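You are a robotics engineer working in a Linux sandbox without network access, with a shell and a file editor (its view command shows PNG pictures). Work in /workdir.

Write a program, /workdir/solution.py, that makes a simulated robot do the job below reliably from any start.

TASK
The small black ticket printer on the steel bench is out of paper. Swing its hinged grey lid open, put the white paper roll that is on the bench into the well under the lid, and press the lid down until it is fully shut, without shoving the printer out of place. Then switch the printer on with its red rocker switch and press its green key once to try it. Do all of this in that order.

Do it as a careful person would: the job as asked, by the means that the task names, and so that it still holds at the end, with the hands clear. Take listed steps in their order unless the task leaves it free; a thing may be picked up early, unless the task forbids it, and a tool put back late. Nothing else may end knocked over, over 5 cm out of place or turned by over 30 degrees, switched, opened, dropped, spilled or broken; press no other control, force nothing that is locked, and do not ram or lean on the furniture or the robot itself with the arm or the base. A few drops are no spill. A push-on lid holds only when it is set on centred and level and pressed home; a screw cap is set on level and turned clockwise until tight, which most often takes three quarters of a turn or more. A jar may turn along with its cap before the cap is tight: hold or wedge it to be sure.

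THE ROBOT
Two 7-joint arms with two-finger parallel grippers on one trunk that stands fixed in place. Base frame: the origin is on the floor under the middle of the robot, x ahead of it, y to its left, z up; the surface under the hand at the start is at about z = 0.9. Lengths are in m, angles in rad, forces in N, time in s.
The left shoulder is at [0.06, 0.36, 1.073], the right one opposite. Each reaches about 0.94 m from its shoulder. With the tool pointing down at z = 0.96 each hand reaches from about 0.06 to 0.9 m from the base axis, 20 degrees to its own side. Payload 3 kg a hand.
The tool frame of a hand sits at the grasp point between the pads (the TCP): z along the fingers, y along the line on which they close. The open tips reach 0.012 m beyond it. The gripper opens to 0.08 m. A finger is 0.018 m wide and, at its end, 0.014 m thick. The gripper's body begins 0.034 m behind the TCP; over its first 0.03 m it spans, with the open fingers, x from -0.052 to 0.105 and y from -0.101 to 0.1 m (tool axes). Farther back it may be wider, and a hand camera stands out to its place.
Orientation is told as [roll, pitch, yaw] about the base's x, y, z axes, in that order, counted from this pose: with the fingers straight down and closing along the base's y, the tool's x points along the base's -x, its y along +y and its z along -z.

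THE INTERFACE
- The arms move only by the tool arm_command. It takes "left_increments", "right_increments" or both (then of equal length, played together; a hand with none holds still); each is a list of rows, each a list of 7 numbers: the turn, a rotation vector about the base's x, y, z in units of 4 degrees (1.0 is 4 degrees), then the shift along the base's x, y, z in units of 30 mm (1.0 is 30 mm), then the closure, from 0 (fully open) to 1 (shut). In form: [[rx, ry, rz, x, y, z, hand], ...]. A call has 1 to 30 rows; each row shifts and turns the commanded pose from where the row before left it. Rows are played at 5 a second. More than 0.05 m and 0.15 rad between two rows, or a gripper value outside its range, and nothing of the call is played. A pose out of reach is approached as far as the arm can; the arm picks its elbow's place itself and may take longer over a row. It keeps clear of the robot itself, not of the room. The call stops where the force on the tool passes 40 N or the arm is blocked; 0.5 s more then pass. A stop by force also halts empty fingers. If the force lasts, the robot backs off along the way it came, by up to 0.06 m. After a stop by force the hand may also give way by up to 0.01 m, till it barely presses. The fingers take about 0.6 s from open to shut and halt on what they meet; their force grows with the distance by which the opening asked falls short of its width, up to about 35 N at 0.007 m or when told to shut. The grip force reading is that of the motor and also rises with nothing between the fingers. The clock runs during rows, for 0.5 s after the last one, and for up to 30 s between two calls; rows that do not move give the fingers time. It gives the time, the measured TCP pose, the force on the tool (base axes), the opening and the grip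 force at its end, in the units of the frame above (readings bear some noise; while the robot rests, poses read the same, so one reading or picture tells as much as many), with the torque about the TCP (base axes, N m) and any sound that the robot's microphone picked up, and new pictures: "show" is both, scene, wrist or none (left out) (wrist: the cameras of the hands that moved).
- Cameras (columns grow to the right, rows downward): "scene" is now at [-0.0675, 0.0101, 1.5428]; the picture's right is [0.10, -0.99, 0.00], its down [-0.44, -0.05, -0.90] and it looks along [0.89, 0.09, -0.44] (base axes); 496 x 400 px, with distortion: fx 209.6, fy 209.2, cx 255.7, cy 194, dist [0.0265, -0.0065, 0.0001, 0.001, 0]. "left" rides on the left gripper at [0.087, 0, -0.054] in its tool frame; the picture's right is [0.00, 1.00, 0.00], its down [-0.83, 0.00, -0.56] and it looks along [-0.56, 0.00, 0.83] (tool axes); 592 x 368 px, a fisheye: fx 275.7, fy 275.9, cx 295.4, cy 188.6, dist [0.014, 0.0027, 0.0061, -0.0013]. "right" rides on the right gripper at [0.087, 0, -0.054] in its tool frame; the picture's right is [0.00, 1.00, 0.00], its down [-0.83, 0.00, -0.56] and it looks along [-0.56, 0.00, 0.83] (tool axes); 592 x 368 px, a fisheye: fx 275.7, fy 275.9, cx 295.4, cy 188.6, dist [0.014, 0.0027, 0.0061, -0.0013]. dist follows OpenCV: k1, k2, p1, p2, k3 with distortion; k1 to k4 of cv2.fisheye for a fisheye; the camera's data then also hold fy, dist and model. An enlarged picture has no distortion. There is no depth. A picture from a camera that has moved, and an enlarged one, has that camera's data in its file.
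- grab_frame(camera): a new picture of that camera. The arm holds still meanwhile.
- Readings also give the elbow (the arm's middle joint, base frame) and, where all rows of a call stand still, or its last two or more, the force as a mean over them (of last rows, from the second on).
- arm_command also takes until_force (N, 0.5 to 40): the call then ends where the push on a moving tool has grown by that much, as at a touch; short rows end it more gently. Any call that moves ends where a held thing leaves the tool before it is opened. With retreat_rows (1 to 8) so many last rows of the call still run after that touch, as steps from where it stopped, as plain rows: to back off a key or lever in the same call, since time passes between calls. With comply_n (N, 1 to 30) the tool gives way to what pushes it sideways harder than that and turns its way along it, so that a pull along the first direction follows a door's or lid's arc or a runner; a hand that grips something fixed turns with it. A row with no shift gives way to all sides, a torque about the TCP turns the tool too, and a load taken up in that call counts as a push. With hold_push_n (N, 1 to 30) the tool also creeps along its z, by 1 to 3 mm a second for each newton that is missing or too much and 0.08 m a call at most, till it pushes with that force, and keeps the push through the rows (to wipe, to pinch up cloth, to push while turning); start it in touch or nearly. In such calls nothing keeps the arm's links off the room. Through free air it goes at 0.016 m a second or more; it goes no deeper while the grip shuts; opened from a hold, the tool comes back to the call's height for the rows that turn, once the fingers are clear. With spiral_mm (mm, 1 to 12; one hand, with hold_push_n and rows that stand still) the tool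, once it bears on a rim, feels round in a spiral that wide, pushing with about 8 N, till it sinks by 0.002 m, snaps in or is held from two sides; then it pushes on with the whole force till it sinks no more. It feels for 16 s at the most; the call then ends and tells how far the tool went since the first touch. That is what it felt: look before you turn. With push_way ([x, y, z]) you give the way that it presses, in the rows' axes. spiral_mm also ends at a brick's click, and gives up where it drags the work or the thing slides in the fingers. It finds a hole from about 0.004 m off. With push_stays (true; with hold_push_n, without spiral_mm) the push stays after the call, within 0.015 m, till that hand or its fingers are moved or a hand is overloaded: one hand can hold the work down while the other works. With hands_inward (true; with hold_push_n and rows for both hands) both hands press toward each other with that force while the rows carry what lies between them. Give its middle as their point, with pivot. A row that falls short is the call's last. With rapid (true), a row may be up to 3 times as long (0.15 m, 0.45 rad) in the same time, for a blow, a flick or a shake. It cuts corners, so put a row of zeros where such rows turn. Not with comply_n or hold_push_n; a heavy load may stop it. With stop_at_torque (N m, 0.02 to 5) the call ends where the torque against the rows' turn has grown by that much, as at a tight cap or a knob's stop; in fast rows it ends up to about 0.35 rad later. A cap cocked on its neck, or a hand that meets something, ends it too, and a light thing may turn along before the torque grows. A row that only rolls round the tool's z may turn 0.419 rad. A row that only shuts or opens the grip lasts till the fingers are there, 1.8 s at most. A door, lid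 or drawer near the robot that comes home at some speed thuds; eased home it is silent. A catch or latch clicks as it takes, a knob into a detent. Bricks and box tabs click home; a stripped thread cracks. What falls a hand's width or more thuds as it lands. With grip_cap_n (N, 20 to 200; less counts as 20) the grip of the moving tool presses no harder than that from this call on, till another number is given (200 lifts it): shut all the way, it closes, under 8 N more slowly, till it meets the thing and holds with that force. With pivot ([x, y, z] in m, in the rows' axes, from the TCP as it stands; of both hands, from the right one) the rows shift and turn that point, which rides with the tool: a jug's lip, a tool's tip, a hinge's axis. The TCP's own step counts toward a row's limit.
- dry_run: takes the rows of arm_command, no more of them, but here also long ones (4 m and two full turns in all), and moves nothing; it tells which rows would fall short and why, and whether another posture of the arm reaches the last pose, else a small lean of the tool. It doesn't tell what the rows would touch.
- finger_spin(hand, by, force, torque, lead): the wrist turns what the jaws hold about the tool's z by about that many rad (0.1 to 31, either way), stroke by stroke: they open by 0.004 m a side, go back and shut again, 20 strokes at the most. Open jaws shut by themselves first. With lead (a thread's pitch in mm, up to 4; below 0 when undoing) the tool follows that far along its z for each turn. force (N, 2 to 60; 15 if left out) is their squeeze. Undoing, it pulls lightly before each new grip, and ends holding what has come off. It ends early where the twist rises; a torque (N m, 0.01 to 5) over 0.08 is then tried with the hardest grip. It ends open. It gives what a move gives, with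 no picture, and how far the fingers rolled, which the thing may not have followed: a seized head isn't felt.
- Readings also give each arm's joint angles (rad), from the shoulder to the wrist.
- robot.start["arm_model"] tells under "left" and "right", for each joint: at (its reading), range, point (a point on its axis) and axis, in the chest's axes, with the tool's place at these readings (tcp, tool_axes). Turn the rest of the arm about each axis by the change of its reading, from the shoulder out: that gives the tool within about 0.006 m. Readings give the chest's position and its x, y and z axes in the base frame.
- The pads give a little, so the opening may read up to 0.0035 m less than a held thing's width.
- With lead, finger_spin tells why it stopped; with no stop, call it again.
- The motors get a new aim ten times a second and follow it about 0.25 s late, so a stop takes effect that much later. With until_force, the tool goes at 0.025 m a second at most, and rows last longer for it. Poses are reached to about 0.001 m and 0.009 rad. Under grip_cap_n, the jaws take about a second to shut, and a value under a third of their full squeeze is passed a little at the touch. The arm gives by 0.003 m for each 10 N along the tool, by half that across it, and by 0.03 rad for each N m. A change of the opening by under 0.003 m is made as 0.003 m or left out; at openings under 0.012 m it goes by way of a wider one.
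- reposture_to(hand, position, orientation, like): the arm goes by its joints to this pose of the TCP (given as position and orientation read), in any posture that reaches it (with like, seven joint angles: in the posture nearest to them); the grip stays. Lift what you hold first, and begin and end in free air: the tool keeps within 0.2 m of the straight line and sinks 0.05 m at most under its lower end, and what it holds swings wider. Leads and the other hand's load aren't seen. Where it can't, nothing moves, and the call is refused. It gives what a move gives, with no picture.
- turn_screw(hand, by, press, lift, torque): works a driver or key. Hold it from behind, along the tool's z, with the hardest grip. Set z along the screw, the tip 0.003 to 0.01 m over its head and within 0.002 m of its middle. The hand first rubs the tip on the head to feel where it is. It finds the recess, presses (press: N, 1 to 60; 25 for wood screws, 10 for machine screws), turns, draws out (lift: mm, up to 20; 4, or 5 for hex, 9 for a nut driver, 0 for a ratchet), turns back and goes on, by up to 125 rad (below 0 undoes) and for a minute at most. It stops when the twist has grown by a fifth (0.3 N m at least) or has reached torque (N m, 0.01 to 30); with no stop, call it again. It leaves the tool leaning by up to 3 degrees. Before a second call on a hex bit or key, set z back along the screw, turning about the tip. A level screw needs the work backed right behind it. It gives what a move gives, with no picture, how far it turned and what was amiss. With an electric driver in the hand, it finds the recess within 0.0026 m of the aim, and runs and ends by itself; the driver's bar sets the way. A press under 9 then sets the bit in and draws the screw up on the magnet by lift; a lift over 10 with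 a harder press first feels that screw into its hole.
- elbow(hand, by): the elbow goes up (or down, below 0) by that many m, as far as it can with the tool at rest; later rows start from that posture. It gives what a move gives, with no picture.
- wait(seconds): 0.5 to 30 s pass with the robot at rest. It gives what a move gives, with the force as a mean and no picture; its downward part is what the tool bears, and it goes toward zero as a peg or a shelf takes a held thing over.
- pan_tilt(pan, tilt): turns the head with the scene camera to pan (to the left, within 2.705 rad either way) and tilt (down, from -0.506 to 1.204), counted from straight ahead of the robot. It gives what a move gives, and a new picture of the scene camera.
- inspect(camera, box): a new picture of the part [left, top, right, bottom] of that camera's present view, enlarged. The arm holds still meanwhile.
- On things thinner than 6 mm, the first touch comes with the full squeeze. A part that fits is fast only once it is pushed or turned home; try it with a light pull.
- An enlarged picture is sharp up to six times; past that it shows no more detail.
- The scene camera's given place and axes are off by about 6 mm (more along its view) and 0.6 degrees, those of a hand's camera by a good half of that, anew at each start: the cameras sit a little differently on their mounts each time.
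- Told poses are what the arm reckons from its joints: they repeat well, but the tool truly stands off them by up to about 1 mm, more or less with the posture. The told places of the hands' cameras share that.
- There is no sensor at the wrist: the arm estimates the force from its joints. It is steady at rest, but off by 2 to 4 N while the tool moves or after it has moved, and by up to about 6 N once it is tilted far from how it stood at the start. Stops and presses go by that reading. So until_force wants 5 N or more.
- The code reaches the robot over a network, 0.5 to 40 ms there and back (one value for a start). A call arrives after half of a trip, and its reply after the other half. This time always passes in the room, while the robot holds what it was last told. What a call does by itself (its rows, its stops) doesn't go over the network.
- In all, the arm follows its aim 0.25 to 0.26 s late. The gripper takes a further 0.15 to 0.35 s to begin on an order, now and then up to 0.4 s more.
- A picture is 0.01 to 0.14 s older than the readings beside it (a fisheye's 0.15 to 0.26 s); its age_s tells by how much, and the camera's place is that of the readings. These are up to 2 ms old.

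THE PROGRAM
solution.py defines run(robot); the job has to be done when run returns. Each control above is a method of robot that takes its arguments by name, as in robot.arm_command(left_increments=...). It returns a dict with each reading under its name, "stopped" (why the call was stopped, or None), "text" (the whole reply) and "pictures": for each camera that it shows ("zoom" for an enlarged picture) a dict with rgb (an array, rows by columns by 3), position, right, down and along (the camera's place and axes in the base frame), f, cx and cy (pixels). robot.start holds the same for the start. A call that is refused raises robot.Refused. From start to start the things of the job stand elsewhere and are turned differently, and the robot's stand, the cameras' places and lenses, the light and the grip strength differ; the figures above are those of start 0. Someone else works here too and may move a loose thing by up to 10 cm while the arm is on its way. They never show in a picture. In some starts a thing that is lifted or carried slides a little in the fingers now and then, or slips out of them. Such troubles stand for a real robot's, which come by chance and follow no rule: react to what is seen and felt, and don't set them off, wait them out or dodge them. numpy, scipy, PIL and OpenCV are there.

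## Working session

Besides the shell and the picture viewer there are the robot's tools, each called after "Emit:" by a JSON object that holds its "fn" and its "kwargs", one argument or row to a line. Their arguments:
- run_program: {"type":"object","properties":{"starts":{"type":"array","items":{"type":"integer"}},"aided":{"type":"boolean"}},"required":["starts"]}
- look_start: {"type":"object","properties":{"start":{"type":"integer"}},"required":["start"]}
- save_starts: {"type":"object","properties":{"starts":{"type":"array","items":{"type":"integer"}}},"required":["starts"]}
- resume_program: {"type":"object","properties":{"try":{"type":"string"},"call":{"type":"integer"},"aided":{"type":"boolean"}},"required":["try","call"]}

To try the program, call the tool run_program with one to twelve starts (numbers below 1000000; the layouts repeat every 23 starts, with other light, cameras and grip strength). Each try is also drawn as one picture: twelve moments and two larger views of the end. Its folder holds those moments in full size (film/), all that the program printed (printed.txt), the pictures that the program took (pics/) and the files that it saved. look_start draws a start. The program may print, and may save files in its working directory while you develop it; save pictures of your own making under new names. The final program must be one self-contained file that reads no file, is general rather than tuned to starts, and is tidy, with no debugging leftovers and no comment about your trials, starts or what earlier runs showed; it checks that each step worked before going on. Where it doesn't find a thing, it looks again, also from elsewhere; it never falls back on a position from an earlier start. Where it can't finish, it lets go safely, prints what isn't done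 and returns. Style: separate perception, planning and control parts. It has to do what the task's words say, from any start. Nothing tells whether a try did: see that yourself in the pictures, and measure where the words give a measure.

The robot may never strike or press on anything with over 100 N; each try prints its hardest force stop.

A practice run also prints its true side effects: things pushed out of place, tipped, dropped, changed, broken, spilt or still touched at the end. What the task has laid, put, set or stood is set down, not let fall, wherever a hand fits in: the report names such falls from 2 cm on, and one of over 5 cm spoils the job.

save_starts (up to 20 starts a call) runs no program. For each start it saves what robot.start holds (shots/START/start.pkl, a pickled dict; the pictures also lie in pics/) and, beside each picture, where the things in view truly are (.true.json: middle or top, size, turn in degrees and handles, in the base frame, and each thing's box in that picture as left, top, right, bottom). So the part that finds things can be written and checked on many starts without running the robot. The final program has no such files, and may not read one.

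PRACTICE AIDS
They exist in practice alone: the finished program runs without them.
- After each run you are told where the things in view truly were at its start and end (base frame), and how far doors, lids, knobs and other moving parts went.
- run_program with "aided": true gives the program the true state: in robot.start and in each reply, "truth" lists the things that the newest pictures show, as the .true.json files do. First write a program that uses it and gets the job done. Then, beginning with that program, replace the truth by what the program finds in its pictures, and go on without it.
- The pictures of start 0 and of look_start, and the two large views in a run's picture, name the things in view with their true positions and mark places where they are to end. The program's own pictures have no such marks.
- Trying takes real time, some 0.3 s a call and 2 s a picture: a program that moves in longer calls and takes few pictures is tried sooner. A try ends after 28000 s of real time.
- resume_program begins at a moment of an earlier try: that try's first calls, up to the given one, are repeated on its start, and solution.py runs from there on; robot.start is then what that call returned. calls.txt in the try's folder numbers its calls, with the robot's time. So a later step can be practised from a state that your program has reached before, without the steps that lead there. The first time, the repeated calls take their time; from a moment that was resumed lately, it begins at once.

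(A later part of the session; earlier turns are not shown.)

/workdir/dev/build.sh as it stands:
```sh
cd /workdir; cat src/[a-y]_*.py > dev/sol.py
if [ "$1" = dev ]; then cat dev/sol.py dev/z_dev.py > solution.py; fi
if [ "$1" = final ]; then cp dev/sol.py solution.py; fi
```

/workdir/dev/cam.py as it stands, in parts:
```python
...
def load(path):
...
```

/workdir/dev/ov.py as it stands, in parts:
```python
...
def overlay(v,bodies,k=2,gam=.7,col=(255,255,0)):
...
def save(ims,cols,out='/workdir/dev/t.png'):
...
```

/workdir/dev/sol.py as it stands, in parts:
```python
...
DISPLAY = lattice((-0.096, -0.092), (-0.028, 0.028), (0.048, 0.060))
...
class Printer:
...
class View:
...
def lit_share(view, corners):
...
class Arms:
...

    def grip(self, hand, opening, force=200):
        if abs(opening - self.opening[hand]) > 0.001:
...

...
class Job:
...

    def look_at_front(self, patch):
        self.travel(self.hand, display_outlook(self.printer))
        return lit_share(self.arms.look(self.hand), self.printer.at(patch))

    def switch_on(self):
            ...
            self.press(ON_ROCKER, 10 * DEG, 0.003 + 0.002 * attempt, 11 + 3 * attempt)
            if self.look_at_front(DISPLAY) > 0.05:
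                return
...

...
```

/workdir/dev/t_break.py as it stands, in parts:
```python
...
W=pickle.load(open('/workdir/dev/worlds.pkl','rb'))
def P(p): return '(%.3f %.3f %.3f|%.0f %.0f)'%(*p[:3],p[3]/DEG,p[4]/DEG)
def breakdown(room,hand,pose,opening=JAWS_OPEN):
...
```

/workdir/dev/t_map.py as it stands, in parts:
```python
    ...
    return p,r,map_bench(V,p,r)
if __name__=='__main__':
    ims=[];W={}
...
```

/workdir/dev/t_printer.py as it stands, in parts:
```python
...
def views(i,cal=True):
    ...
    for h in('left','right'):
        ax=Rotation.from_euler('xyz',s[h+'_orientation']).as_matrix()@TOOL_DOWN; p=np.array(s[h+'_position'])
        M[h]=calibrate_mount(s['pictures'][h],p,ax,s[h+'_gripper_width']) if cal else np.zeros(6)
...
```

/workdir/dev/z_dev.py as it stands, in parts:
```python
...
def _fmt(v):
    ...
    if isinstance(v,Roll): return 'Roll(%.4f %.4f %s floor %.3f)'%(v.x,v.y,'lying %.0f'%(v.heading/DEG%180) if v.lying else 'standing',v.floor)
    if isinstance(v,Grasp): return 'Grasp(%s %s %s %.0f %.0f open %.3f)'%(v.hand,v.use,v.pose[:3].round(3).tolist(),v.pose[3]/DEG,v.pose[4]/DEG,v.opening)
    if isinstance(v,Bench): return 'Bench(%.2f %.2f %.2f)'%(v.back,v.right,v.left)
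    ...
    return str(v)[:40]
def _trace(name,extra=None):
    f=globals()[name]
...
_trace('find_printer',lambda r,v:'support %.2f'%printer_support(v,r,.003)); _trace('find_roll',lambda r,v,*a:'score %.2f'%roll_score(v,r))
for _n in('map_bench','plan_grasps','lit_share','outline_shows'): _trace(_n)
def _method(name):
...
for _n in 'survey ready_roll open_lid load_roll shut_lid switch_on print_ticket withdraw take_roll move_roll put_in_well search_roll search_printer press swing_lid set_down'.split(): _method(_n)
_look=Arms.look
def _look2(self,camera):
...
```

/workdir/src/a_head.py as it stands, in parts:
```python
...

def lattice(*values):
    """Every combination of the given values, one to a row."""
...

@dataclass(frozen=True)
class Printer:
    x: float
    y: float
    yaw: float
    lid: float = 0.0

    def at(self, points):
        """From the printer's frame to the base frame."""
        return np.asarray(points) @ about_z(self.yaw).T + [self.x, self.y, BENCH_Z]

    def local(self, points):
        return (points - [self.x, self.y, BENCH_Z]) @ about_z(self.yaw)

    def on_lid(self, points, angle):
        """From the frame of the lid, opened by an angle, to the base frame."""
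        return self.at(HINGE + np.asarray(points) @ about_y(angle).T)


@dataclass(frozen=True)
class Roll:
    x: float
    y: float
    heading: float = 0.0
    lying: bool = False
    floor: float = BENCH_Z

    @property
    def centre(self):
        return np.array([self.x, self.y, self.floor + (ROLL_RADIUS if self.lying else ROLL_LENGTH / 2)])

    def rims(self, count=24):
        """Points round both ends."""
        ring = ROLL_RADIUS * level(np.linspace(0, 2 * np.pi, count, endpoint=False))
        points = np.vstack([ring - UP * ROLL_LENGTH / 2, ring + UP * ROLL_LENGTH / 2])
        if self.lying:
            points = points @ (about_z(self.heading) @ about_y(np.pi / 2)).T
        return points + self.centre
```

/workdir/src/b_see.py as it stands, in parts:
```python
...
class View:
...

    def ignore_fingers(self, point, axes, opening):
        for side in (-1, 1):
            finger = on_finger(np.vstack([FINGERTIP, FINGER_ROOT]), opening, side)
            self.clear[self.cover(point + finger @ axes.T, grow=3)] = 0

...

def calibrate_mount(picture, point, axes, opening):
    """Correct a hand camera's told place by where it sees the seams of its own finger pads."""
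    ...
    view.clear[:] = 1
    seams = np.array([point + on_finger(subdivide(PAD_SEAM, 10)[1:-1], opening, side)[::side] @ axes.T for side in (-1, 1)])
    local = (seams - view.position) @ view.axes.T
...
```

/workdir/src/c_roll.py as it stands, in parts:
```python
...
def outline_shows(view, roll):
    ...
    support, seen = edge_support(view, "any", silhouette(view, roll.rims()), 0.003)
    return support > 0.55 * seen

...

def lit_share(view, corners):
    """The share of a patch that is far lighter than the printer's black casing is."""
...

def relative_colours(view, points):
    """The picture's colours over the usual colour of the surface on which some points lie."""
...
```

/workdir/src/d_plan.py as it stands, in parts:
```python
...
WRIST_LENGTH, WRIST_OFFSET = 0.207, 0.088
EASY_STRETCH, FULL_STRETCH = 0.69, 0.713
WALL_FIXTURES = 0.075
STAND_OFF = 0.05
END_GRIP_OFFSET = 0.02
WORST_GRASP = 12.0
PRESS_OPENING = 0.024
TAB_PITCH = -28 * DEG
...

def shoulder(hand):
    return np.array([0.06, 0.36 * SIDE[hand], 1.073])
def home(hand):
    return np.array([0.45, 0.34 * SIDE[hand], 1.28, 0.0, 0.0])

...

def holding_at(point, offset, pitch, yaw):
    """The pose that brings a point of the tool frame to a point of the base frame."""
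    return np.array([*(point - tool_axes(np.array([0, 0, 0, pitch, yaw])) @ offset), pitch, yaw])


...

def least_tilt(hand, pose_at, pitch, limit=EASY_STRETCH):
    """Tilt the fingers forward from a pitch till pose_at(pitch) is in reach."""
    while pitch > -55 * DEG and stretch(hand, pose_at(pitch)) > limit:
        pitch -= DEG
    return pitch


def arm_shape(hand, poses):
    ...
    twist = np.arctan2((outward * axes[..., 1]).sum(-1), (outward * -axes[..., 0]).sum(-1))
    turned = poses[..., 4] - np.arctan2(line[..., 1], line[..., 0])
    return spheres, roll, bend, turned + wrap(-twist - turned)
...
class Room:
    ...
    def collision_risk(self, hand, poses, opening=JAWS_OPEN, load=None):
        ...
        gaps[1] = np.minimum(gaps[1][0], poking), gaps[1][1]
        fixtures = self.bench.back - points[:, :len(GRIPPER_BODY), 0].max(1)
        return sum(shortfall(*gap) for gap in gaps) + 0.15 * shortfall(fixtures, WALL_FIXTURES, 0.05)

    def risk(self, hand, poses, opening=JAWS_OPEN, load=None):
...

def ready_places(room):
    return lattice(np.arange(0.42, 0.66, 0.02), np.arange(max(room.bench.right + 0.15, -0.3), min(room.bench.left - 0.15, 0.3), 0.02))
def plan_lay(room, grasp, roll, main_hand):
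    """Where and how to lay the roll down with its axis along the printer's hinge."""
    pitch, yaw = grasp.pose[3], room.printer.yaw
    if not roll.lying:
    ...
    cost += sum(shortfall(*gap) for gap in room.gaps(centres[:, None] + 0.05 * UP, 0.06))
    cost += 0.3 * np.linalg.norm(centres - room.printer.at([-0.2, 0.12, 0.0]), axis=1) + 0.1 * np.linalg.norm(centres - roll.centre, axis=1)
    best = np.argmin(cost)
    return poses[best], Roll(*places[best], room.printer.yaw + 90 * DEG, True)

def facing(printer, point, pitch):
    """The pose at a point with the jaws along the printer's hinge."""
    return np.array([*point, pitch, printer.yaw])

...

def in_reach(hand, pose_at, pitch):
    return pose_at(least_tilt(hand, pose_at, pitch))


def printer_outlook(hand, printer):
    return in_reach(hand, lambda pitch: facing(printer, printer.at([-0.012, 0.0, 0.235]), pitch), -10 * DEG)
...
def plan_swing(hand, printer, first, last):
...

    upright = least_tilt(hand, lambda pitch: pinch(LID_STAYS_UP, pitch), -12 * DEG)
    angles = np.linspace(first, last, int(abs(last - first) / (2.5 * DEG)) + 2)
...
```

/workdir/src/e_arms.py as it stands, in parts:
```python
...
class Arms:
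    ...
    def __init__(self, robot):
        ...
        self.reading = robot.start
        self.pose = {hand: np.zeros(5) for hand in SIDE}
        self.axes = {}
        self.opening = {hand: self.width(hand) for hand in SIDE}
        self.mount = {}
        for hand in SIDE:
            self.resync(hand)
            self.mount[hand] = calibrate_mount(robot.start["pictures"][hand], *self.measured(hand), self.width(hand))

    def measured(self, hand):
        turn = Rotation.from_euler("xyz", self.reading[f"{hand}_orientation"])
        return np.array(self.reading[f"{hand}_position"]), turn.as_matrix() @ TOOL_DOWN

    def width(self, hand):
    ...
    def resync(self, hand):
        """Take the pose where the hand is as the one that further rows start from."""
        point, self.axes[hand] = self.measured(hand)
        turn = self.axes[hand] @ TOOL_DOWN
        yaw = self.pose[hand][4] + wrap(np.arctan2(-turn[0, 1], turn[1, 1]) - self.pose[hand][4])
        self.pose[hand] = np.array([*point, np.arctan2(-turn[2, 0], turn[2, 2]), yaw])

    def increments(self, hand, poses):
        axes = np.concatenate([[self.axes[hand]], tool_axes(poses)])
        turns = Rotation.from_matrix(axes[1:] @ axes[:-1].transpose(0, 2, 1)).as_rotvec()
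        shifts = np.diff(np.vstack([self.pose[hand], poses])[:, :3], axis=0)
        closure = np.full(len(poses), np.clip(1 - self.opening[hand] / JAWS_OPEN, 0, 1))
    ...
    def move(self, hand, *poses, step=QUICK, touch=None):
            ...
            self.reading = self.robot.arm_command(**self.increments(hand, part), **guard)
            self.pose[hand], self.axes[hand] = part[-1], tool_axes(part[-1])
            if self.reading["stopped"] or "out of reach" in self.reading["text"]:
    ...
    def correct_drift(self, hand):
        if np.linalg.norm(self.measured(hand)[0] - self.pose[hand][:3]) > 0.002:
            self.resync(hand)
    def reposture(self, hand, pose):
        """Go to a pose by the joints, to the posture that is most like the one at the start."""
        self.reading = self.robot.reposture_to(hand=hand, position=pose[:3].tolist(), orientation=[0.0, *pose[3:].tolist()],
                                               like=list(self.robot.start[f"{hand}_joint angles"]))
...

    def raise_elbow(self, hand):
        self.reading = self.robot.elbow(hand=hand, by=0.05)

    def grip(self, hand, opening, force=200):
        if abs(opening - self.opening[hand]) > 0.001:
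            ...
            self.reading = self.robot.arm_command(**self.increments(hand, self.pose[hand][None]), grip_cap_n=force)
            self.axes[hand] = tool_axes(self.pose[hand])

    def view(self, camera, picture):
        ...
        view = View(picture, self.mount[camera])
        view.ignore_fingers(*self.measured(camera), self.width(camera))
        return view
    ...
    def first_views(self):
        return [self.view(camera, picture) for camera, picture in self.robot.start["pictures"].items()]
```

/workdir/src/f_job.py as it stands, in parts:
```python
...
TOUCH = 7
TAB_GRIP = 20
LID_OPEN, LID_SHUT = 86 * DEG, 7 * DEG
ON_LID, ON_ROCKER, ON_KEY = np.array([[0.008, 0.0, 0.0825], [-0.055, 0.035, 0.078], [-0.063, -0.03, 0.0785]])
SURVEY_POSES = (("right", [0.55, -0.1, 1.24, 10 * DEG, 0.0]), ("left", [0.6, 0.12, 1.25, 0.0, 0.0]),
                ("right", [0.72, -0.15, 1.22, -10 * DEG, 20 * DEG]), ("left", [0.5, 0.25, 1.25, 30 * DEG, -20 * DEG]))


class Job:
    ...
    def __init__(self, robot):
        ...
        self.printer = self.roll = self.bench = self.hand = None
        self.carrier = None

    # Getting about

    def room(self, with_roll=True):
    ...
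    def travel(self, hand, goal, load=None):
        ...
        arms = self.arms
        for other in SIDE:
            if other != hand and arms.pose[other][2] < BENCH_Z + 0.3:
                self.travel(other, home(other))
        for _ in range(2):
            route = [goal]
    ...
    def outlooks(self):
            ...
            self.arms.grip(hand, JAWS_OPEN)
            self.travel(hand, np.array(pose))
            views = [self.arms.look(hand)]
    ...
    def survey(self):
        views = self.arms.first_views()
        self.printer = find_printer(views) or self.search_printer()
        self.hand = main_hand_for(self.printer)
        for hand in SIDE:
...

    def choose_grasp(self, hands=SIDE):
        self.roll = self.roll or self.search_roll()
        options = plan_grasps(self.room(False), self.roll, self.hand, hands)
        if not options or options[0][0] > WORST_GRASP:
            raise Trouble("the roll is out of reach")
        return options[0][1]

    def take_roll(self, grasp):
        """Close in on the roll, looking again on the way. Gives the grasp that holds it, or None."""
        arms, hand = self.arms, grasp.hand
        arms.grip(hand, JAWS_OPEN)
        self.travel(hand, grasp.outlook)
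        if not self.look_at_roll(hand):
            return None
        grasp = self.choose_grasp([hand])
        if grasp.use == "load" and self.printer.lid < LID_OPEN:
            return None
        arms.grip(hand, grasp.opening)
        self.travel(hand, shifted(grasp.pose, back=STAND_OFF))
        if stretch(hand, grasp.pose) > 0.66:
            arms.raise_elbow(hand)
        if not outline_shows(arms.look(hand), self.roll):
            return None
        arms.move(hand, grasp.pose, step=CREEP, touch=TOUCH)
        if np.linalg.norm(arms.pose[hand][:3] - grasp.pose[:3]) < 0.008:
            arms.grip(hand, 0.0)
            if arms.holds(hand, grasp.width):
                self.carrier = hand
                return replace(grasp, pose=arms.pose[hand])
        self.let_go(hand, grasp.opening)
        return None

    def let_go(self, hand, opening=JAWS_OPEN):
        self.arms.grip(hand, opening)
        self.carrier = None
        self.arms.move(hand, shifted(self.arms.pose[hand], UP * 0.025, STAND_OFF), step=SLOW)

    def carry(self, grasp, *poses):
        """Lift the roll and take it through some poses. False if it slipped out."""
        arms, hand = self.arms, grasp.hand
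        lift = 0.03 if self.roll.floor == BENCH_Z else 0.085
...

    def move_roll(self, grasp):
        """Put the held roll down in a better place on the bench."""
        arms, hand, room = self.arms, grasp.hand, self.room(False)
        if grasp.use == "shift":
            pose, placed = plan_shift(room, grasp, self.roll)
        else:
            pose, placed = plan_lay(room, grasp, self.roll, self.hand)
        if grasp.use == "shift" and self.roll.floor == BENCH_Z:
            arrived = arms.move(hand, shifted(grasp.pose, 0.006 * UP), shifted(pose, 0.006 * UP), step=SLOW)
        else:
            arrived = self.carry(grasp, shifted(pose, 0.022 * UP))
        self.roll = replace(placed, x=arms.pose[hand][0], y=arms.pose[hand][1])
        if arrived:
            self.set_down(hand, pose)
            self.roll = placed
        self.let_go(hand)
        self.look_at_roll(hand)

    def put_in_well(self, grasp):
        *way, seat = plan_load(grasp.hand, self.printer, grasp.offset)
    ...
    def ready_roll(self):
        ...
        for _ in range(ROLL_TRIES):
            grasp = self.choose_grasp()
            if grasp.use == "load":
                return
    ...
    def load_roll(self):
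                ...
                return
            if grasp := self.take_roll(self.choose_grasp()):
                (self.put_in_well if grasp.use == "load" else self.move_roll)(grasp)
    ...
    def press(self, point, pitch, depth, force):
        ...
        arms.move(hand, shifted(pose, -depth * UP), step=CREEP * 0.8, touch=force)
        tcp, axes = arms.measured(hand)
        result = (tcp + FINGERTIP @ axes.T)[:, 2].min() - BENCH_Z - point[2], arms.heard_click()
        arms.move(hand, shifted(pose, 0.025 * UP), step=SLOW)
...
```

```bash
cd /workdir && cat > /tmp/e3.py <<'EOF'
import sys; sys.path.insert(0,'dev'); from sub import sub, between
sub('d_plan.py',
('WALL_FIXTURES = 0.075\n',''),
('END_GRIP_OFFSET = 0.02\n','END_GRIP_OFFSET = 0.02\nSHIFT_LENGTH = 0.1\n'),
('return np.array([0.45, 0.34 * SIDE[hand], 1.28, 0.0, 0.0])','return make_pose([0.45, 0.34 * SIDE[hand], 1.28])'),
('''def holding_at(point, offset, pitch, yaw):
    """The pose that brings a point of the tool frame to a point of the base frame."""
    return np.array([*(point - tool_axes(np.array([0, 0, 0, pitch, yaw])) @ offset), pitch, yaw])
''','''def holding_at(point, offset, pitch, yaw, lean=0.0):
    """The pose that brings a point of the tool frame to a point of the base frame."""
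    pose = make_pose(point, pitch, yaw, lean)
    return shifted(pose, -tool_axes(pose) @ offset)
'''),
('''def least_tilt(hand, pose_at, pitch, limit=EASY_STRETCH):
    """Tilt the fingers forward from a pitch till pose_at(pitch) is in reach."""
    while pitch > -55 * DEG and stretch(hand, pose_at(pitch)) > limit:
        pitch -= DEG
    return pitch
''','''def in_reach(hand, pose_at, tilt, limit=EASY_STRETCH, last=-55 * DEG):
    """Tilt the fingers farther forward till pose_at(tilt) is in reach."""
    while tilt > last and stretch(hand, pose_at(tilt)) > limit:
        tilt -= DEG
    return pose_at(tilt)
'''),
('turned = poses[..., 4] - np.arctan2(line[..., 1], line[..., 0])','turned = poses[..., YAW] - bearing(line)'),
('''        fixtures = self.bench.back - points[:, :len(GRIPPER_BODY), 0].max(1)
        return sum(shortfall(*gap) for gap in gaps) + 0.15 * shortfall(fixtures, WALL_FIXTURES, 0.05)
''','''        return sum(shortfall(*gap) for gap in gaps)
'''),
('''def in_reach(hand, pose_at, pitch):
    return pose_at(least_tilt(hand, pose_at, pitch))


''',''),
('return np.array([*point, pitch, printer.yaw])','return make_pose(point, pitch, printer.yaw)'),
('upright = least_tilt(hand, lambda pitch: pinch(LID_STAYS_UP, pitch), -12 * DEG)','upright = in_reach(hand, lambda pitch: pinch(LID_STAYS_UP, pitch), -12 * DEG)[PITCH]'),
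('pitch, yaw = grasp.pose[3], room.printer.yaw','pitch, yaw = grasp.pose[PITCH], room.printer.yaw'),
)
between('d_plan.py','@dataclass(frozen=True)\nclass Grasp','def ready_places','''@dataclass(frozen=True)
class Grasp:
    """A way to get hold of the roll. `use` says what it is good for: "load" it into the well,
    "lay" it down ready for that, "shift" it to a better place, or "drag" it there with one
    fingertip on its top. `offset` is the roll's middle in the tool frame."""

    hand: str
    pose: np.ndarray
    offset: np.ndarray
    width: float
    opening: float
    use: str

    @property
    def outlook(self):
        """The pose from which the hand's camera sees the roll well."""
        return shifted(self.pose, UP * (0.07 if self.pose[PITCH] < -20 * DEG else 0.03), STAND_OFF + 0.01)


def drag_tip(side):
    return np.array([0.0, -side * JAWS_OPEN / 2, FINGERTIP[:, 2].max()])


def dragging(hand, point, side):
    """The pose with the longest reach: one open finger beyond the other, its tip on a point,
    and the hand's camera to the right (side 1) or to the left (side -1)."""
    yaw = bearing(point - shoulder(hand)) + side * 90 * DEG
    return in_reach(hand, lambda tilt: holding_at(point, drag_tip(side), 0.0, yaw, side * tilt), -10 * DEG, DRAG_STRETCH, -34 * DEG)


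def grasp_kinds(roll, hand, main_hand):
    """Kinds of grasp: (cost, use, the roll's width between the pads, poses to choose from)."""
    def poses(pitch, yaws, rise, short):
        """With the TCP over the roll's middle by `rise`, and `short` of it."""
        yaws = wrap(yaws + SIDE[hand] * 60 * DEG) - SIDE[hand] * 60 * DEG
        return np.array([make_pose(roll.centre + rise * UP + short * np.sign(pitch) * level(yaw), pitch, yaw) for yaw in yaws])

    diameter = 2 * ROLL_RADIUS
    if roll.floor == BENCH_Z:
        inward = level(bearing(shoulder(hand) - roll.centre))
        for short in (0.0, 0.006, 0.012):
            point = 2 * roll.centre - [roll.x, roll.y, roll.floor] + short * inward
            yield 1.2 + roll.lying + 25 * short, "drag", diameter, np.array([dragging(hand, point, side) for side in (-1, 1)])
    if not roll.lying:
        yaws = np.arange(0, 360, 5) * DEG
        for (pitch, rise, cost), short in itertools.product(((-41, 0.015, 0.0), (-41, 0.022, 0.3), (-47, 0.022, 0.3), (57, 0.018, 0.4)), (0.003, 0.008)):
            yield cost + 30 * short, "lay", diameter, poses(pitch * DEG, yaws, rise, short)
        for pitch, short in itertools.product(np.array([-8, -18, -26, -33, 20, 35, 48]) * DEG, (0.0, 0.008)):
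            yield 1.0 + 20 * short, "shift", diameter, poses(pitch, yaws, 0.024, short)
        return
    ends = roll.heading + np.array([90, 270]) * DEG
    for pitch in np.array([-8, -20, -32, -42, 10, 25, 40, 52]) * DEG:
        use, cost = ("load", 0.0) if hand == main_hand else ("lay", 1.2)
        tilt = abs(pitch + 8 * DEG) / 2
        yield cost + tilt, use, ROLL_LENGTH, poses(pitch, ends, END_GRIP_OFFSET * np.cos(pitch), END_GRIP_OFFSET * abs(np.sin(pitch)))
        for short in (0.0, 0.012):
            yield 1.4 + tilt + 20 * short, "lay", diameter, poses(pitch, ends + 90 * DEG, 0.007, short)


def likeness(poses, other):
    """1 for poses that are the same as another, falling to 0 for those that are not like it."""
    change = (poses - other) / np.repeat([0.03, 12 * DEG], 3)
    return np.exp(-(change**2).sum(-1))


def plan_grasp(room, roll, main_hand, hands=SIDE, failed=()):
    """The best grasp of the roll that is not too like one that has failed, or None."""
    kinds = [(*kind, hand) for hand in hands for kind in grasp_kinds(roll, hand, main_hand)]
    least, best = WORST_GRASP, None
    for cost, use, width, poses, hand in sorted(kinds, key=lambda kind: kind[0]):
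        poses = poses[stretch(hand, poses) <= FULL_STRETCH]
        if cost > least or not len(poses):
            continue
        cost += 0.1 * np.abs(poses[:, YAW]) + 0.3 * (hand != main_hand)
        cost += sum(1.5 * likeness(poses, grasp.pose) for grasp in failed if grasp.hand == hand)
        for opening in (JAWS_OPEN,) if use == "drag" else (JAWS_OPEN, width + 0.012):
            risk = room.risk(hand, poses, opening) + 0.5 * room.risk(hand, shifted(poses, back=STAND_OFF), opening)
            costs = cost + 3 * risk + 0.15 * (opening < JAWS_OPEN)
            if costs.min() < least:
                least, pose = costs.min(), poses[np.argmin(costs)]
                best = Grasp(hand, pose, (roll.centre - pose[:3]) @ tool_axes(pose), width, opening, use)
    return best


def plan_shift(room, grasp, roll):
    """The poses that take the roll, as it is, a little nearer to the open part of the bench,
    and the roll as it is then."""
    def moved(shift):
        if grasp.use != "drag":
            return shifted(grasp.pose, shift)
        side = -np.sign(grasp.pose[LEAN])
        return dragging(grasp.hand, grasp.pose[:3] + tool_axes(grasp.pose) @ drag_tip(side) + shift, side)

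    goals = (roll.centre + SHIFT_LENGTH * level(np.arange(0, 360, 15) * DEG))[:, :2] if roll.floor == BENCH_Z else ready_places(room)
    shares = np.linspace(0.25, 1, 4) if roll.floor == BENCH_Z else [1.0]
    shifts = np.column_stack([goals - roll.centre[:2], np.full(len(goals), BENCH_Z - roll.floor)])
    paths = np.array([[moved(share * shift) for share in shares] for shift in shifts])
    risk = room.risk(grasp.hand, shifted(paths.reshape(-1, 6), 0.015 * UP), grasp.opening, grasp.offset).reshape(len(goals), -1)
    best = np.argmin(risk.mean(1) + np.linalg.norm(goals - open_place(room.printer)[:2], axis=1))
    return paths[best], Roll(*goals[best], roll.heading, roll.lying)


def open_place(printer):
    return printer.at([-0.2, 0.12, 0.0])


''')
sub('d_plan.py',('EASY_STRETCH, FULL_STRETCH = 0.69, 0.713','EASY_STRETCH, DRAG_STRETCH, FULL_STRETCH = 0.69, 0.708, 0.715'),
('centres - room.printer.at([-0.2, 0.12, 0.0])','centres - open_place(room.printer)'))
sub('e_arms.py',
('np.zeros(5) for','np.zeros(6) for'),
('''        turn = Rotation.from_euler("xyz", self.reading[f"{hand}_orientation"])
        return np.array(self.reading[f"{hand}_position"]), turn.as_matrix() @ TOOL_DOWN
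''','''        return np.array([*self.reading[f"{hand}_position"], *self.reading[f"{hand}_orientation"]])
'''),
('''        self.axes = {}
''',''),
('*self.measured(hand), self.width(hand))','self.measured(hand), self.width(hand))'),
('*self.measured(camera), self.width(camera))','self.measured(camera), self.width(camera))'),
('''        point, self.axes[hand] = self.measured(hand)
        turn = self.axes[hand] @ TOOL_DOWN
        yaw = self.pose[hand][4] + wrap(np.arctan2(-turn[0, 1], turn[1, 1]) - self.pose[hand][4])
        self.pose[hand] = np.array([*point, np.arctan2(-turn[2, 0], turn[2, 2]), yaw])
''','''        pose, yaw = self.measured(hand), self.pose[hand][YAW]
        pose[YAW] = yaw + wrap(pose[YAW] - yaw)
        self.pose[hand] = pose
'''),
('''        axes = np.concatenate([[self.axes[hand]], tool_axes(poses)])
''','''        path = np.vstack([self.pose[hand], poses])
        axes = tool_axes(path)
'''),
('np.diff(np.vstack([self.pose[hand], poses])[:, :3], axis=0)','np.diff(path[:, :3], axis=0)'),
('self.pose[hand], self.axes[hand] = part[-1], tool_axes(part[-1])','self.pose[hand] = part[-1]'),
('self.measured(hand)[0] - self.pose','self.measured(hand)[:3] - self.pose'),
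('orientation=[0.0, *pose[3:].tolist()]','orientation=pose[3:].tolist()'),
('''    def raise_elbow(self, hand):
        self.reading = self.robot.elbow(hand=hand, by=0.05)

''',''),
('''            self.axes[hand] = tool_axes(self.pose[hand])
''',''))
sub('b_see.py',('''    def ignore_fingers(self, point, axes, opening):
''','''    def ignore_fingers(self, pose, opening):
'''),('self.cover(point + finger @ axes.T, grow=3)','self.cover(on_tool(pose, finger), grow=3)'),
('def calibrate_mount(picture, point, axes, opening):','def calibrate_mount(picture, pose, opening):'),
('np.array([point + on_finger(subdivide(PAD_SEAM, 10)[1:-1], opening, side)[::side] @ axes.T for side in (-1, 1)])','on_tool(pose, np.array([on_finger(subdivide(PAD_SEAM, 10)[1:-1], opening, side)[::side] for side in (-1, 1)]))'))
sub('a_head.py',('''def lattice(*values):''','''def on_tool(pose, points):
    """From the tool frame to the base frame."""
    return pose[:3] + points @ tool_axes(pose).T


def lattice(*values):'''),
('''    def rims(self, count=24):''','''    @property
    def top(self):
        return self.centre + (self.centre[2] - self.floor) * UP

    def rims(self, count=24):'''))
sub('d_plan.py',('''        for short in (0.0, 0.006, 0.012):
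            point = 2 * roll.centre - [roll.x, roll.y, roll.floor] + short * inward
            yield 1.2 + roll.lying + 25 * short, "drag", diameter, np.array([dragging(hand, point, side) for side in (-1, 1)])
''','''        for short in (0.0, 0.006, 0.012):
            both = np.array([dragging(hand, roll.top + short * inward, side) for side in (-1, 1)])
            yield 1.2 + roll.lying + 25 * short, "drag", diameter, both
'''),('grasp.pose[:3] + tool_axes(grasp.pose) @ drag_tip(side) + shift','on_tool(grasp.pose, drag_tip(side)) + shift'))
sub('c_roll.py',('return support > 0.55 * seen','return support > 0.7 * seen'))

sub('f_job.py',
('''SURVEY_POSES = (("right", [0.55, -0.1, 1.24, 10 * DEG, 0.0]), ("left", [0.6, 0.12, 1.25, 0.0, 0.0]),
                ("right", [0.72, -0.15, 1.22, -10 * DEG, 20 * DEG]), ("left", [0.5, 0.25, 1.25, 30 * DEG, -20 * DEG]))
''','''SURVEY_POSES = (("right", make_pose([0.55, -0.1, 1.24], 10 * DEG)),
                ("left", make_pose([0.6, 0.12, 1.25])),
                ("right", make_pose([0.72, -0.15, 1.22], -10 * DEG, 20 * DEG)),
                ("left", make_pose([0.5, 0.25, 1.25], 30 * DEG, -20 * DEG)))
'''),
('self.travel(hand, np.array(pose))','self.travel(hand, pose)'),
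('''        self.carrier = None

    # Getting''','''        self.carrier = None
        self.failed_grasps = []

    # Getting'''),
('''        views = self.arms.first_views()
        self.printer = find_printer(views) or self.search_printer()
''','''        views = self.arms.first_views()
        self.printer = find_printer(list(views.values())) or self.search_printer()
'''),
('''        for hand in SIDE:
            if hand != self.hand:
                self.travel(hand, home(hand))
                views.append(self.arms.look(hand))
''','''        other = other_hand(self.hand)
        self.travel(other, home(other))
        views = [views["left"], views["right"], self.arms.look(other), self.arms.look("scene")]
'''),
('''        for other in SIDE:
            if other != hand and arms.pose[other][2] < BENCH_Z + 0.3:
                self.travel(other, home(other))
''','''        other = other_hand(hand)
        if arms.pose[other][2] < BENCH_Z + 0.3:
            self.travel(other, home(other))
'''),
('''        tcp, axes = arms.measured(hand)
        result = (tcp + FINGERTIP @ axes.T)[:, 2].min()''','''        result = on_tool(arms.measured(hand), FINGERTIP)[:, 2].min()'''))
sub('e_arms.py',('return [self.view(camera, picture) for camera, picture in self.robot.start["pictures"].items()]','return {camera: self.view(camera, picture) for camera, picture in self.robot.start["pictures"].items()}'))
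sub('d_plan.py',('''def shoulder(hand):''','''def other_hand(hand):
    return "left" if hand == "right" else "right"


def shoulder(hand):'''))
between('f_job.py','    def choose_grasp','    def let_go','''    def choose_grasp(self, hands=SIDE):
        self.roll = self.roll or self.search_roll()
        return plan_grasp(self.room(False), self.roll, self.hand, hands, self.failed_grasps)

    def best_grasp(self):
        grasp = self.choose_grasp()
        if not grasp:
            self.roll = None
            grasp = self.choose_grasp()
        if not grasp:
            raise Trouble("the roll is out of reach")
        return grasp

    def take_roll(self, grasp):
        """Close in on the roll, looking again on the way. Gives the grasp that holds it, or None."""
        arms, hand = self.arms, grasp.hand
        arms.grip(hand, JAWS_OPEN)
        self.travel(hand, grasp.outlook)
        if not self.look_at_roll(hand):
            return None
        grasp = self.choose_grasp([hand])
        if not grasp or grasp.use == "load" and self.printer.lid < LID_OPEN:
            return None
        arms.grip(hand, grasp.opening)
        self.travel(hand, shifted(grasp.pose, back=STAND_OFF))
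        if outline_shows(arms.look(hand), self.roll):
            if self.press_on_roll(grasp) if grasp.use == "drag" else self.pinch_roll(grasp):
                return replace(grasp, pose=arms.pose[hand])
            self.let_go(hand, grasp.opening)
        self.failed_grasps.append(grasp)
        return None

    def pinch_roll(self, grasp):
        arms, hand = self.arms, grasp.hand
        arms.move(hand, grasp.pose, step=CREEP, touch=TOUCH)
        if np.linalg.norm(arms.pose[hand][:3] - grasp.pose[:3]) > 0.008:
            return False
        arms.grip(hand, 0.0)
        self.carrier = hand
        return arms.holds(hand, grasp.width)

    def press_on_roll(self, grasp):
        arms, hand = self.arms, grasp.hand
        arms.move(hand, shifted(grasp.pose, 0.006 * UP), step=CREEP, touch=TOUCH)
        arms.move(hand, shifted(arms.pose[hand], -0.012 * UP), step=CREEP * 0.4, touch=TOUCH - 1)
        if np.linalg.norm(arms.pose[hand][:3] - grasp.pose[:3]) > 0.005:
            return False
        arms.move(hand, shifted(arms.pose[hand], -DRAG_PRESS * UP), step=CREEP)
        return True

''')
between('f_job.py','    def move_roll','    def put_in_well','''    def move_roll(self, grasp):
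        """Put the roll in a better place on the bench."""
        arms, hand, room = self.arms, grasp.hand, self.room(False)
        path, placed = plan_lay(room, grasp, self.roll, self.hand) if grasp.use == "lay" else plan_shift(room, grasp, self.roll)
        if grasp.use == "drag":
            arrived = arms.move(hand, *path, step=CREEP, touch=TOUCH + 5)
        elif grasp.use == "shift" and self.roll.floor == BENCH_Z:
            arrived = arms.move(hand, *shifted(np.vstack([grasp.pose, path]), 0.006 * UP), step=SLOW)
        else:
            arrived = self.carry(grasp, shifted(path[-1], 0.022 * UP))
        if arrived and grasp.use != "drag":
            self.set_down(hand, path[-1])
        x, y, _ = on_tool(arms.pose[hand], grasp.offset)
        self.roll = replace(placed, x=x, y=y)
        self.let_go(hand)
        self.look_at_roll(hand)

''')
sub('f_job.py',('TAB_GRIP = 20\n','TAB_GRIP = 20\nDRAG_PRESS = 0.002\n'),
('            grasp = self.choose_grasp()\n            if grasp.use == "load":','            grasp = self.best_grasp()\n            if grasp.use == "load":'),
('self.take_roll(self.choose_grasp())','self.take_roll(self.best_grasp())'))
sub('d_plan.py',('return poses[best], Roll(*places[best], room.printer.yaw + 90 * DEG, True)','return poses[best, None], Roll(*places[best], room.printer.yaw + 90 * DEG, True)'))
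EOF
python /tmp/e3.py && bash dev/build.sh && cd dev && sed -i "s/ax=Rotation.from_euler('xyz',s\[h+'_orientation'\]).as_matrix()@TOOL_DOWN; p=np.array(s\[h+'_position'\])/p=np.r_[s[h+'_position'],s[h+'_orientation']]/; s/,p,ax,s/,p,s/; s/(p,ax,s/(p,s/" t_printer.py && sed -i "s/ignore_fingers(\*d\['measured'\]/ignore_fingers(d['measured']/" looks.py && python t_map.py >/dev/null && python - <<'EOF'
import re
s=open('/workdir/dev/t_break.py').read()
s=s.replace("'(%.3f %.3f %.3f|%.0f %.0f)'%(*p[:3],p[3]/DEG,p[4]/DEG)","'(%.3f %.3f %.3f|%.0f %.0f %.0f)'%(*p[:3],*p[3:]/DEG)")
s=s[:s.index("if __name__")]+'''def chain(i,p,r,b,verbose=True):
    room=Room(b,p); out=[]
    for k in range(5):
        t=time.time(); g=plan_grasp(room,r,'right')
        if g is None: out.append('NONE'); break
        out.append('%s%s'%(g.hand[0],g.use))
        if verbose: print(i,'roll %.3f %.3f'%(r.x,r.y),g.hand[0],g.use,P(g.pose),'%.3f'%g.opening,breakdown(room,g.hand,g.pose,g.opening),'t%.1f'%(time.time()-t))
        if g.use in('load','lay'): break
        path,r=plan_shift(room,g,r)
    return out
if __name__=='__main__':
  for i in map(int,sys.argv[1:]): chain(i,*W[i])
'''
open('/workdir/dev/t_break.py','w').write(s)
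s=open('/workdir/dev/z_dev.py').read()
s=s.replace("'Grasp(%s %s %s %.0f %.0f open %.3f)'%(v.hand,v.use,v.pose[:3].round(3).tolist(),v.pose[3]/DEG,v.pose[4]/DEG,v.opening)","'Grasp(%s %s %s %s open %.3f)'%(v.hand,v.use,v.pose[:3].round(3).tolist(),(v.pose[3:]/DEG).round().astype(int).tolist(),v.opening)").replace("'plan_grasps'","'plan_grasp'")
open('/workdir/dev/z_dev.py','w').write(s)
EOF
python t_break.py $(seq 0 22) 30 42
```

```text
0 roll 0.535 0.012 r lay (0.532 0.012 0.945|0 -41 0) 0.080 body b14 | fing  | neck  | arm  | wz 1.111 s 0.423 roll 81 bend 25 tw -100 risk 0.00+0.00 t0.1
1 roll 0.853 0.031 l lay (0.851 0.033 0.945|0 -41 -50) 0.080 body p23,b14 | fing  | neck  | arm  | wz 1.071 s 0.666 roll 42 bend 28 tw -59 risk 0.00+0.00 t0.1
2 roll 0.655 0.124 r lay (0.655 0.121 0.945|0 -41 75) 0.080 body b14 | fing  | neck  | arm  | wz 1.092 s 0.583 roll 60 bend 27 tw 81 risk 0.00+0.00 t0.1
3 roll 0.762 0.013 r lay (0.759 0.013 0.945|0 -41 -10) 0.080 body p16,b14 | fing  | neck  | arm  | wz 1.091 s 0.613 roll 55 bend 31 tw -80 risk 0.00+0.00 t0.1
4 roll 0.727 0.070 r lay (0.724 0.070 0.945|0 -41 0) 0.080 body b14 | fing  | neck  | arm  | wz 1.086 s 0.606 roll 56 bend 26 tw -74 risk 0.00+0.00 t0.1
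5 roll 0.786 0.076 r lay (0.783 0.076 0.945|0 -41 0) 0.080 body b14 | fing  | neck  | arm  | wz 1.077 s 0.657 roll 46 bend 29 tw -65 risk 0.00+0.00 t0.1
6 roll 0.880 0.065 l lay (0.877 0.065 0.945|0 -41 -0) 0.080 body p15,b14 | fing  | neck  | arm  | wz 1.061 s 0.673 roll 35 bend 23 tw 46 risk 0.01+0.01 t0.1
7 roll 0.950 0.062 l drag (0.900 0.078 0.950|-30 0 71) 0.080 body w12 | fing b13 | neck  | arm  | wz 1.085 s 0.707 roll 0 bend 39 tw 90 risk 0.15+0.13 t0.1
7 roll 0.850 0.062 r lay (0.847 0.062 0.945|0 -41 0) 0.080 body p12,b14 | fing  | neck  | arm  | wz 1.066 s 0.703 roll 35 bend 35 tw -53 risk 0.05+0.06 t0.1
8 roll 0.843 -0.047 l lay (0.842 -0.044 0.945|0 -41 -65) 0.080 body p19,b14 | fing p19 | neck  | arm  | wz 1.077 s 0.700 roll 41 bend 41 tw -65 risk 0.00+0.05 t0.2
9 roll 0.649 0.083 r lay (0.646 0.083 0.945|0 -41 0) 0.080 body p17,b14 | fing p23 | neck  | arm  | wz 1.097 s 0.554 roll 64 bend 27 tw -86 risk 0.00+0.00 t0.1
10 roll 0.540 -0.067 r lay (0.537 -0.067 0.945|0 -41 -5) 0.080 body b14 | fing  | neck  | arm  | wz 1.114 s 0.380 roll 88 bend 23 tw -102 risk 0.00+0.04 t0.1
11 roll 0.853 0.008 l lay (0.852 0.011 0.945|0 -41 -60) 0.080 body p19,b14 | fing p24 | neck  | arm  | wz 1.079 s 0.684 roll 43 bend 37 tw -67 risk 0.00+0.02 t0.2
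12 roll 0.829 0.212 l lay (0.827 0.210 0.945|0 -41 45) 0.080 body b14 | fing  | neck  | arm  | wz 1.105 s 0.630 roll 52 bend 47 tw 94 risk 0.00+0.00 t0.1
13 roll 0.590 -0.096 r lay (0.587 -0.096 0.945|0 -41 -10) 0.080 body b14 | fing  | neck  | arm  | wz 1.111 s 0.409 roll 84 bend 24 tw -100 risk 0.00+0.01 t0.1
14 roll 0.580 0.018 r lay (0.577 0.019 0.945|0 -41 -5) 0.080 body b14 | fing  | neck  | arm  | wz 1.110 s 0.466 roll 74 bend 28 tw -99 risk 0.00+0.00 t0.1
15 roll 0.917 0.040 l lay (0.910 0.044 0.945|0 -41 -30) 0.080 body p17,w29,b14 | fing  | neck  | arm  | wz 1.047 s 0.707 roll 15 bend 26 tw -20 risk 0.00+0.15 t0.1
16 roll 0.653 0.090 r lay (0.652 0.087 0.945|0 -41 70) 0.080 body p22,b14 | fing  | neck  | arm  | wz 1.091 s 0.556 roll 65 bend 24 tw 80 risk 0.00+0.01 t0.1
17 roll 0.540 0.072 r lay (0.537 0.072 0.945|0 -41 0) 0.080 body b14 | fing  | neck  | arm  | wz 1.111 s 0.470 roll 73 bend 29 tw -99 risk 0.00+0.00 t0.1
18 roll 0.701 0.045 r lay (0.698 0.046 0.945|0 -41 -5) 0.080 body b14 | fing  | neck  | arm  | wz 1.095 s 0.576 roll 61 bend 28 tw -83 risk 0.00+0.00 t0.1
19 roll 0.972 0.124 l drag (0.922 0.137 0.948|-32 0 75) 0.080 body c2,b26 | fing c22,b10 | neck  | arm c27 | wz 1.077 s 0.706 roll 0 bend 36 tw 90 risk 0.88+0.13 t0.1
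19 roll 0.947 0.027 l drag (0.899 0.045 0.947|-34 0 69) 0.080 body b21 | fing b7 | neck  | arm  | wz 1.069 s 0.707 roll 0 bend 34 tw 90 risk 0.14+0.15 t0.1
19 roll 0.850 0.053 r lay (0.847 0.053 0.945|0 -41 5) 0.080 body b14 | fing  | neck  | arm  | wz 1.061 s 0.695 roll 33 bend 29 tw -46 risk 0.00+0.04 t0.1
20 roll 0.535 0.064 r lay (0.535 0.061 0.945|0 -41 80) 0.080 body b14 | fing  | neck  | arm  | wz 1.108 s 0.456 roll 77 bend 25 tw 97 risk 0.00+0.00 t0.1
21 roll 0.728 0.106 r lay (0.725 0.106 0.945|0 -41 0) 0.080 body b14 | fing  | neck  | arm  | wz 1.085 s 0.629 roll 52 bend 30 tw -74 risk 0.00+0.00 t0.1
22 roll 0.928 0.079 l lay (0.920 0.080 0.945|0 -41 -5) 0.080 body c25,b14 | fing  | neck  | arm  | wz 1.050 s 0.705 roll 20 bend 27 tw 27 risk 0.02+0.08 t0.1
30 roll 0.957 0.065 l drag (0.907 0.081 0.948|-32 0 72) 0.080 body w8,b26 | fing w26,b10 | neck  | arm  | wz 1.077 s 0.708 roll 0 bend 37 tw 90 risk 0.40+0.19 t0.1
30 roll 0.860 0.091 l lay (0.857 0.090 0.945|0 -41 10) 0.080 body b14 | fing  | neck  | arm  | wz 1.075 s 0.652 roll 46 bend 27 tw 63 risk 0.00+0.00 t0.1
42 roll 0.964 0.125 l drag (0.913 0.138 0.951|-28 0 75) 0.080 body  | fing b16 | neck  | arm  | wz 1.092 s 0.707 roll 0 bend 42 tw 90 risk 0.00+0.14 t0.1
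42 roll 0.938 0.028 l drag (0.889 0.047 0.950|-30 0 69) 0.080 body  | fing b13 | neck  | arm  | wz 1.085 s 0.707 roll 0 bend 39 tw 90 risk 0.00+0.14 t0.1
42 roll 0.841 0.054 r lay (0.838 0.054 0.945|0 -41 5) 0.080 body b14 | fing  | neck  | arm  | wz 1.063 s 0.687 roll 34 bend 28 tw -48 risk 0.00+0.02 t0.1
```

```bash
cd /workdir && python - <<'EOF'
import sys; sys.path.insert(0,'dev'); from sub import sub, between
sub('d_plan.py',('shifted(paths.reshape(-1, 6), 0.015 * UP), grasp.opening','paths.reshape(-1, 6), grasp.opening'))
EOF
bash dev/build.sh dev; cd dev; cat > t_front.py <<'EOF'
import sys,glob,re; sys.path.insert(0,'/workdir/dev')
from sol import *; from cam import load; from ov import *
import pickle,os
ims=[]
for run in sys.argv[1:]:
    d='/workdir/runs/'+run
    pics=[p for p in sorted(glob.glob(d+'/pics/*.png')) if not os.path.basename(p).startswith('000') and p.endswith(('left.png','right.png'))]
    ks=sorted(glob.glob(d+'/look_*.pkl'))
    m=re.findall(r'find_printer Printer\((\S+) (\S+) yaw (\S+)',open(d+'/printed.txt').read())[-1]; P=Printer(float(m[0]),float(m[1]),float(m[2])*DEG)
    for p,k in list(zip(pics,ks))[-2:]:
        v=View(load(p),pickle.load(open(k,'rb'))['mount'])
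        print(run,round(lit_share(v,P.at(DISPLAY)),2),round(lit_share(v,P.at(TICKET)),2))
        ims.append(overlay(v,[P.at(DISPLAY),P.at(TICKET)],k=1,gam=1)[40:300,146:446])
save(ims,4)
EOF
python t_front.py 012_start3 012_start10 013_start8 013_start15
```

```text
012_start3 0.42 0.0
012_start3 0.44 0.39
012_start10 0.43 0.0
012_start10 0.43 0.53
013_start8 0.42 0.0
013_start8 0.44 0.2
013_start15 0.47 0.0
013_start15 0.49 0.24
```

View /workdir/dev/t.png

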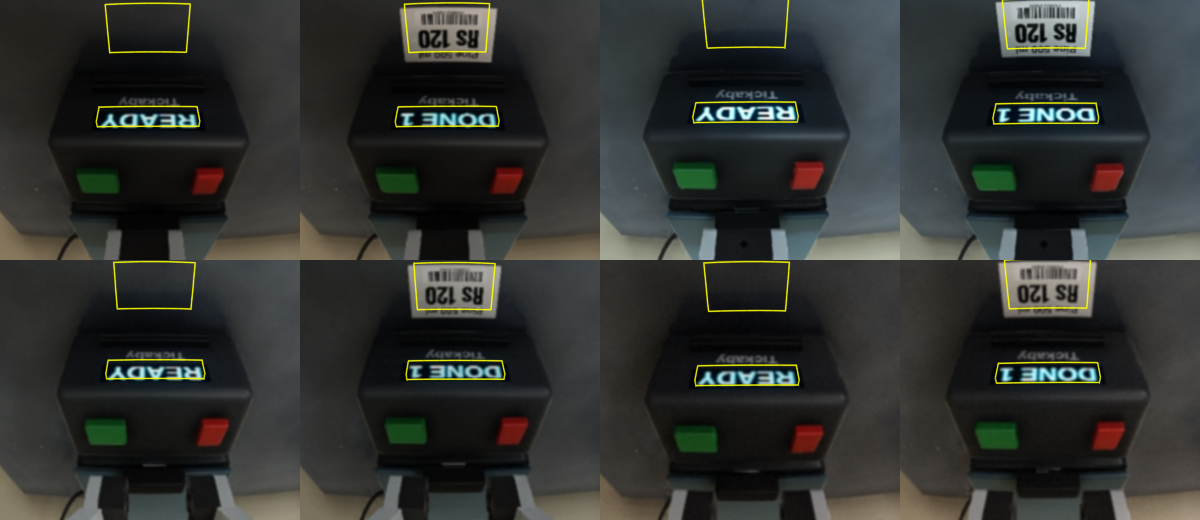

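```bash
cd /workdir && python - <<'EOF'
import sys; sys.path.insert(0,'dev'); from sub import sub, between
between('c_roll.py','def lit_share','def relative_colours','''def lettering(view, corners):
    """The contrast within a patch: near 0 where it is blank, over 0.4 where it bears letters."""
    patch = view.rgb[view.cover(corners) & (view.clear > 0)]
    dark, light = np.percentile(patch[:, 1], (7, 90)) if len(patch) else (0, 0)
    return (light - dark) / (light + dark + 20)


''')
sub('f_job.py',('''    def look_at_front(self, patch):
        self.travel(self.hand, display_outlook(self.printer))
        return lit_share(self.arms.look(self.hand), self.printer.at(patch))
''','''    def shows_letters(self, patch):
        """Look at the printer's front. True if there is writing on a patch of it."""
        self.travel(self.hand, display_outlook(self.printer))
        self.arms.wait(1.0)
        return lettering(self.arms.look(self.hand), self.printer.at(patch)) > 0.3
'''),('self.look_at_front(DISPLAY) > 0.05','self.shows_letters(DISPLAY)'),
('''            self.travel(self.hand, display_outlook(self.printer))
            self.arms.robot.wait(seconds=1.5)
            if self.look_at_front(TICKET) > 0.2:''','''            if self.shows_letters(TICKET):'''))
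sub('e_arms.py',('''    def grip(self''','''    def wait(self, seconds):
        self.reading = self.robot.wait(seconds=seconds)

    def grip(self'''))
s=open('dev/z_dev.py').read().replace("'lit_share'","'lettering'")
s=s.replace("_look=Arms.look","""_on=Job.switch_on
def _on2(self):
    self.shows_letters(DISPLAY); _on(self)
Job.switch_on=_on2
_look=Arms.look""").replace("def _trace(name","""_os=outline_shows
def outline_shows(view,roll):
    a,b=edge_support(view,"any",silhouette(view,roll.rims()),0.003); print('> outline %.2f'%(a/max(b,1e-6))); return _os(view,roll)
def _trace(name""").replace(",'outline_shows'","")
open('dev/z_dev.py','w').write(s)
EOF
bash dev/build.sh dev; cd dev; sed -i 's/lit_share/lettering/g' t_front.py; python t_front.py 012_start3 012_start10 013_start8 013_start15; python -m pyflakes sol.py 2>/dev/null | head
```

```text
012_start3 0.84 0.32
012_start3 0.85 0.65
012_start10 0.78 0.37
012_start10 0.82 0.69
013_start8 0.79 0.31
013_start8 0.8 0.57
013_start15 0.81 0.31
013_start15 0.83 0.55
```

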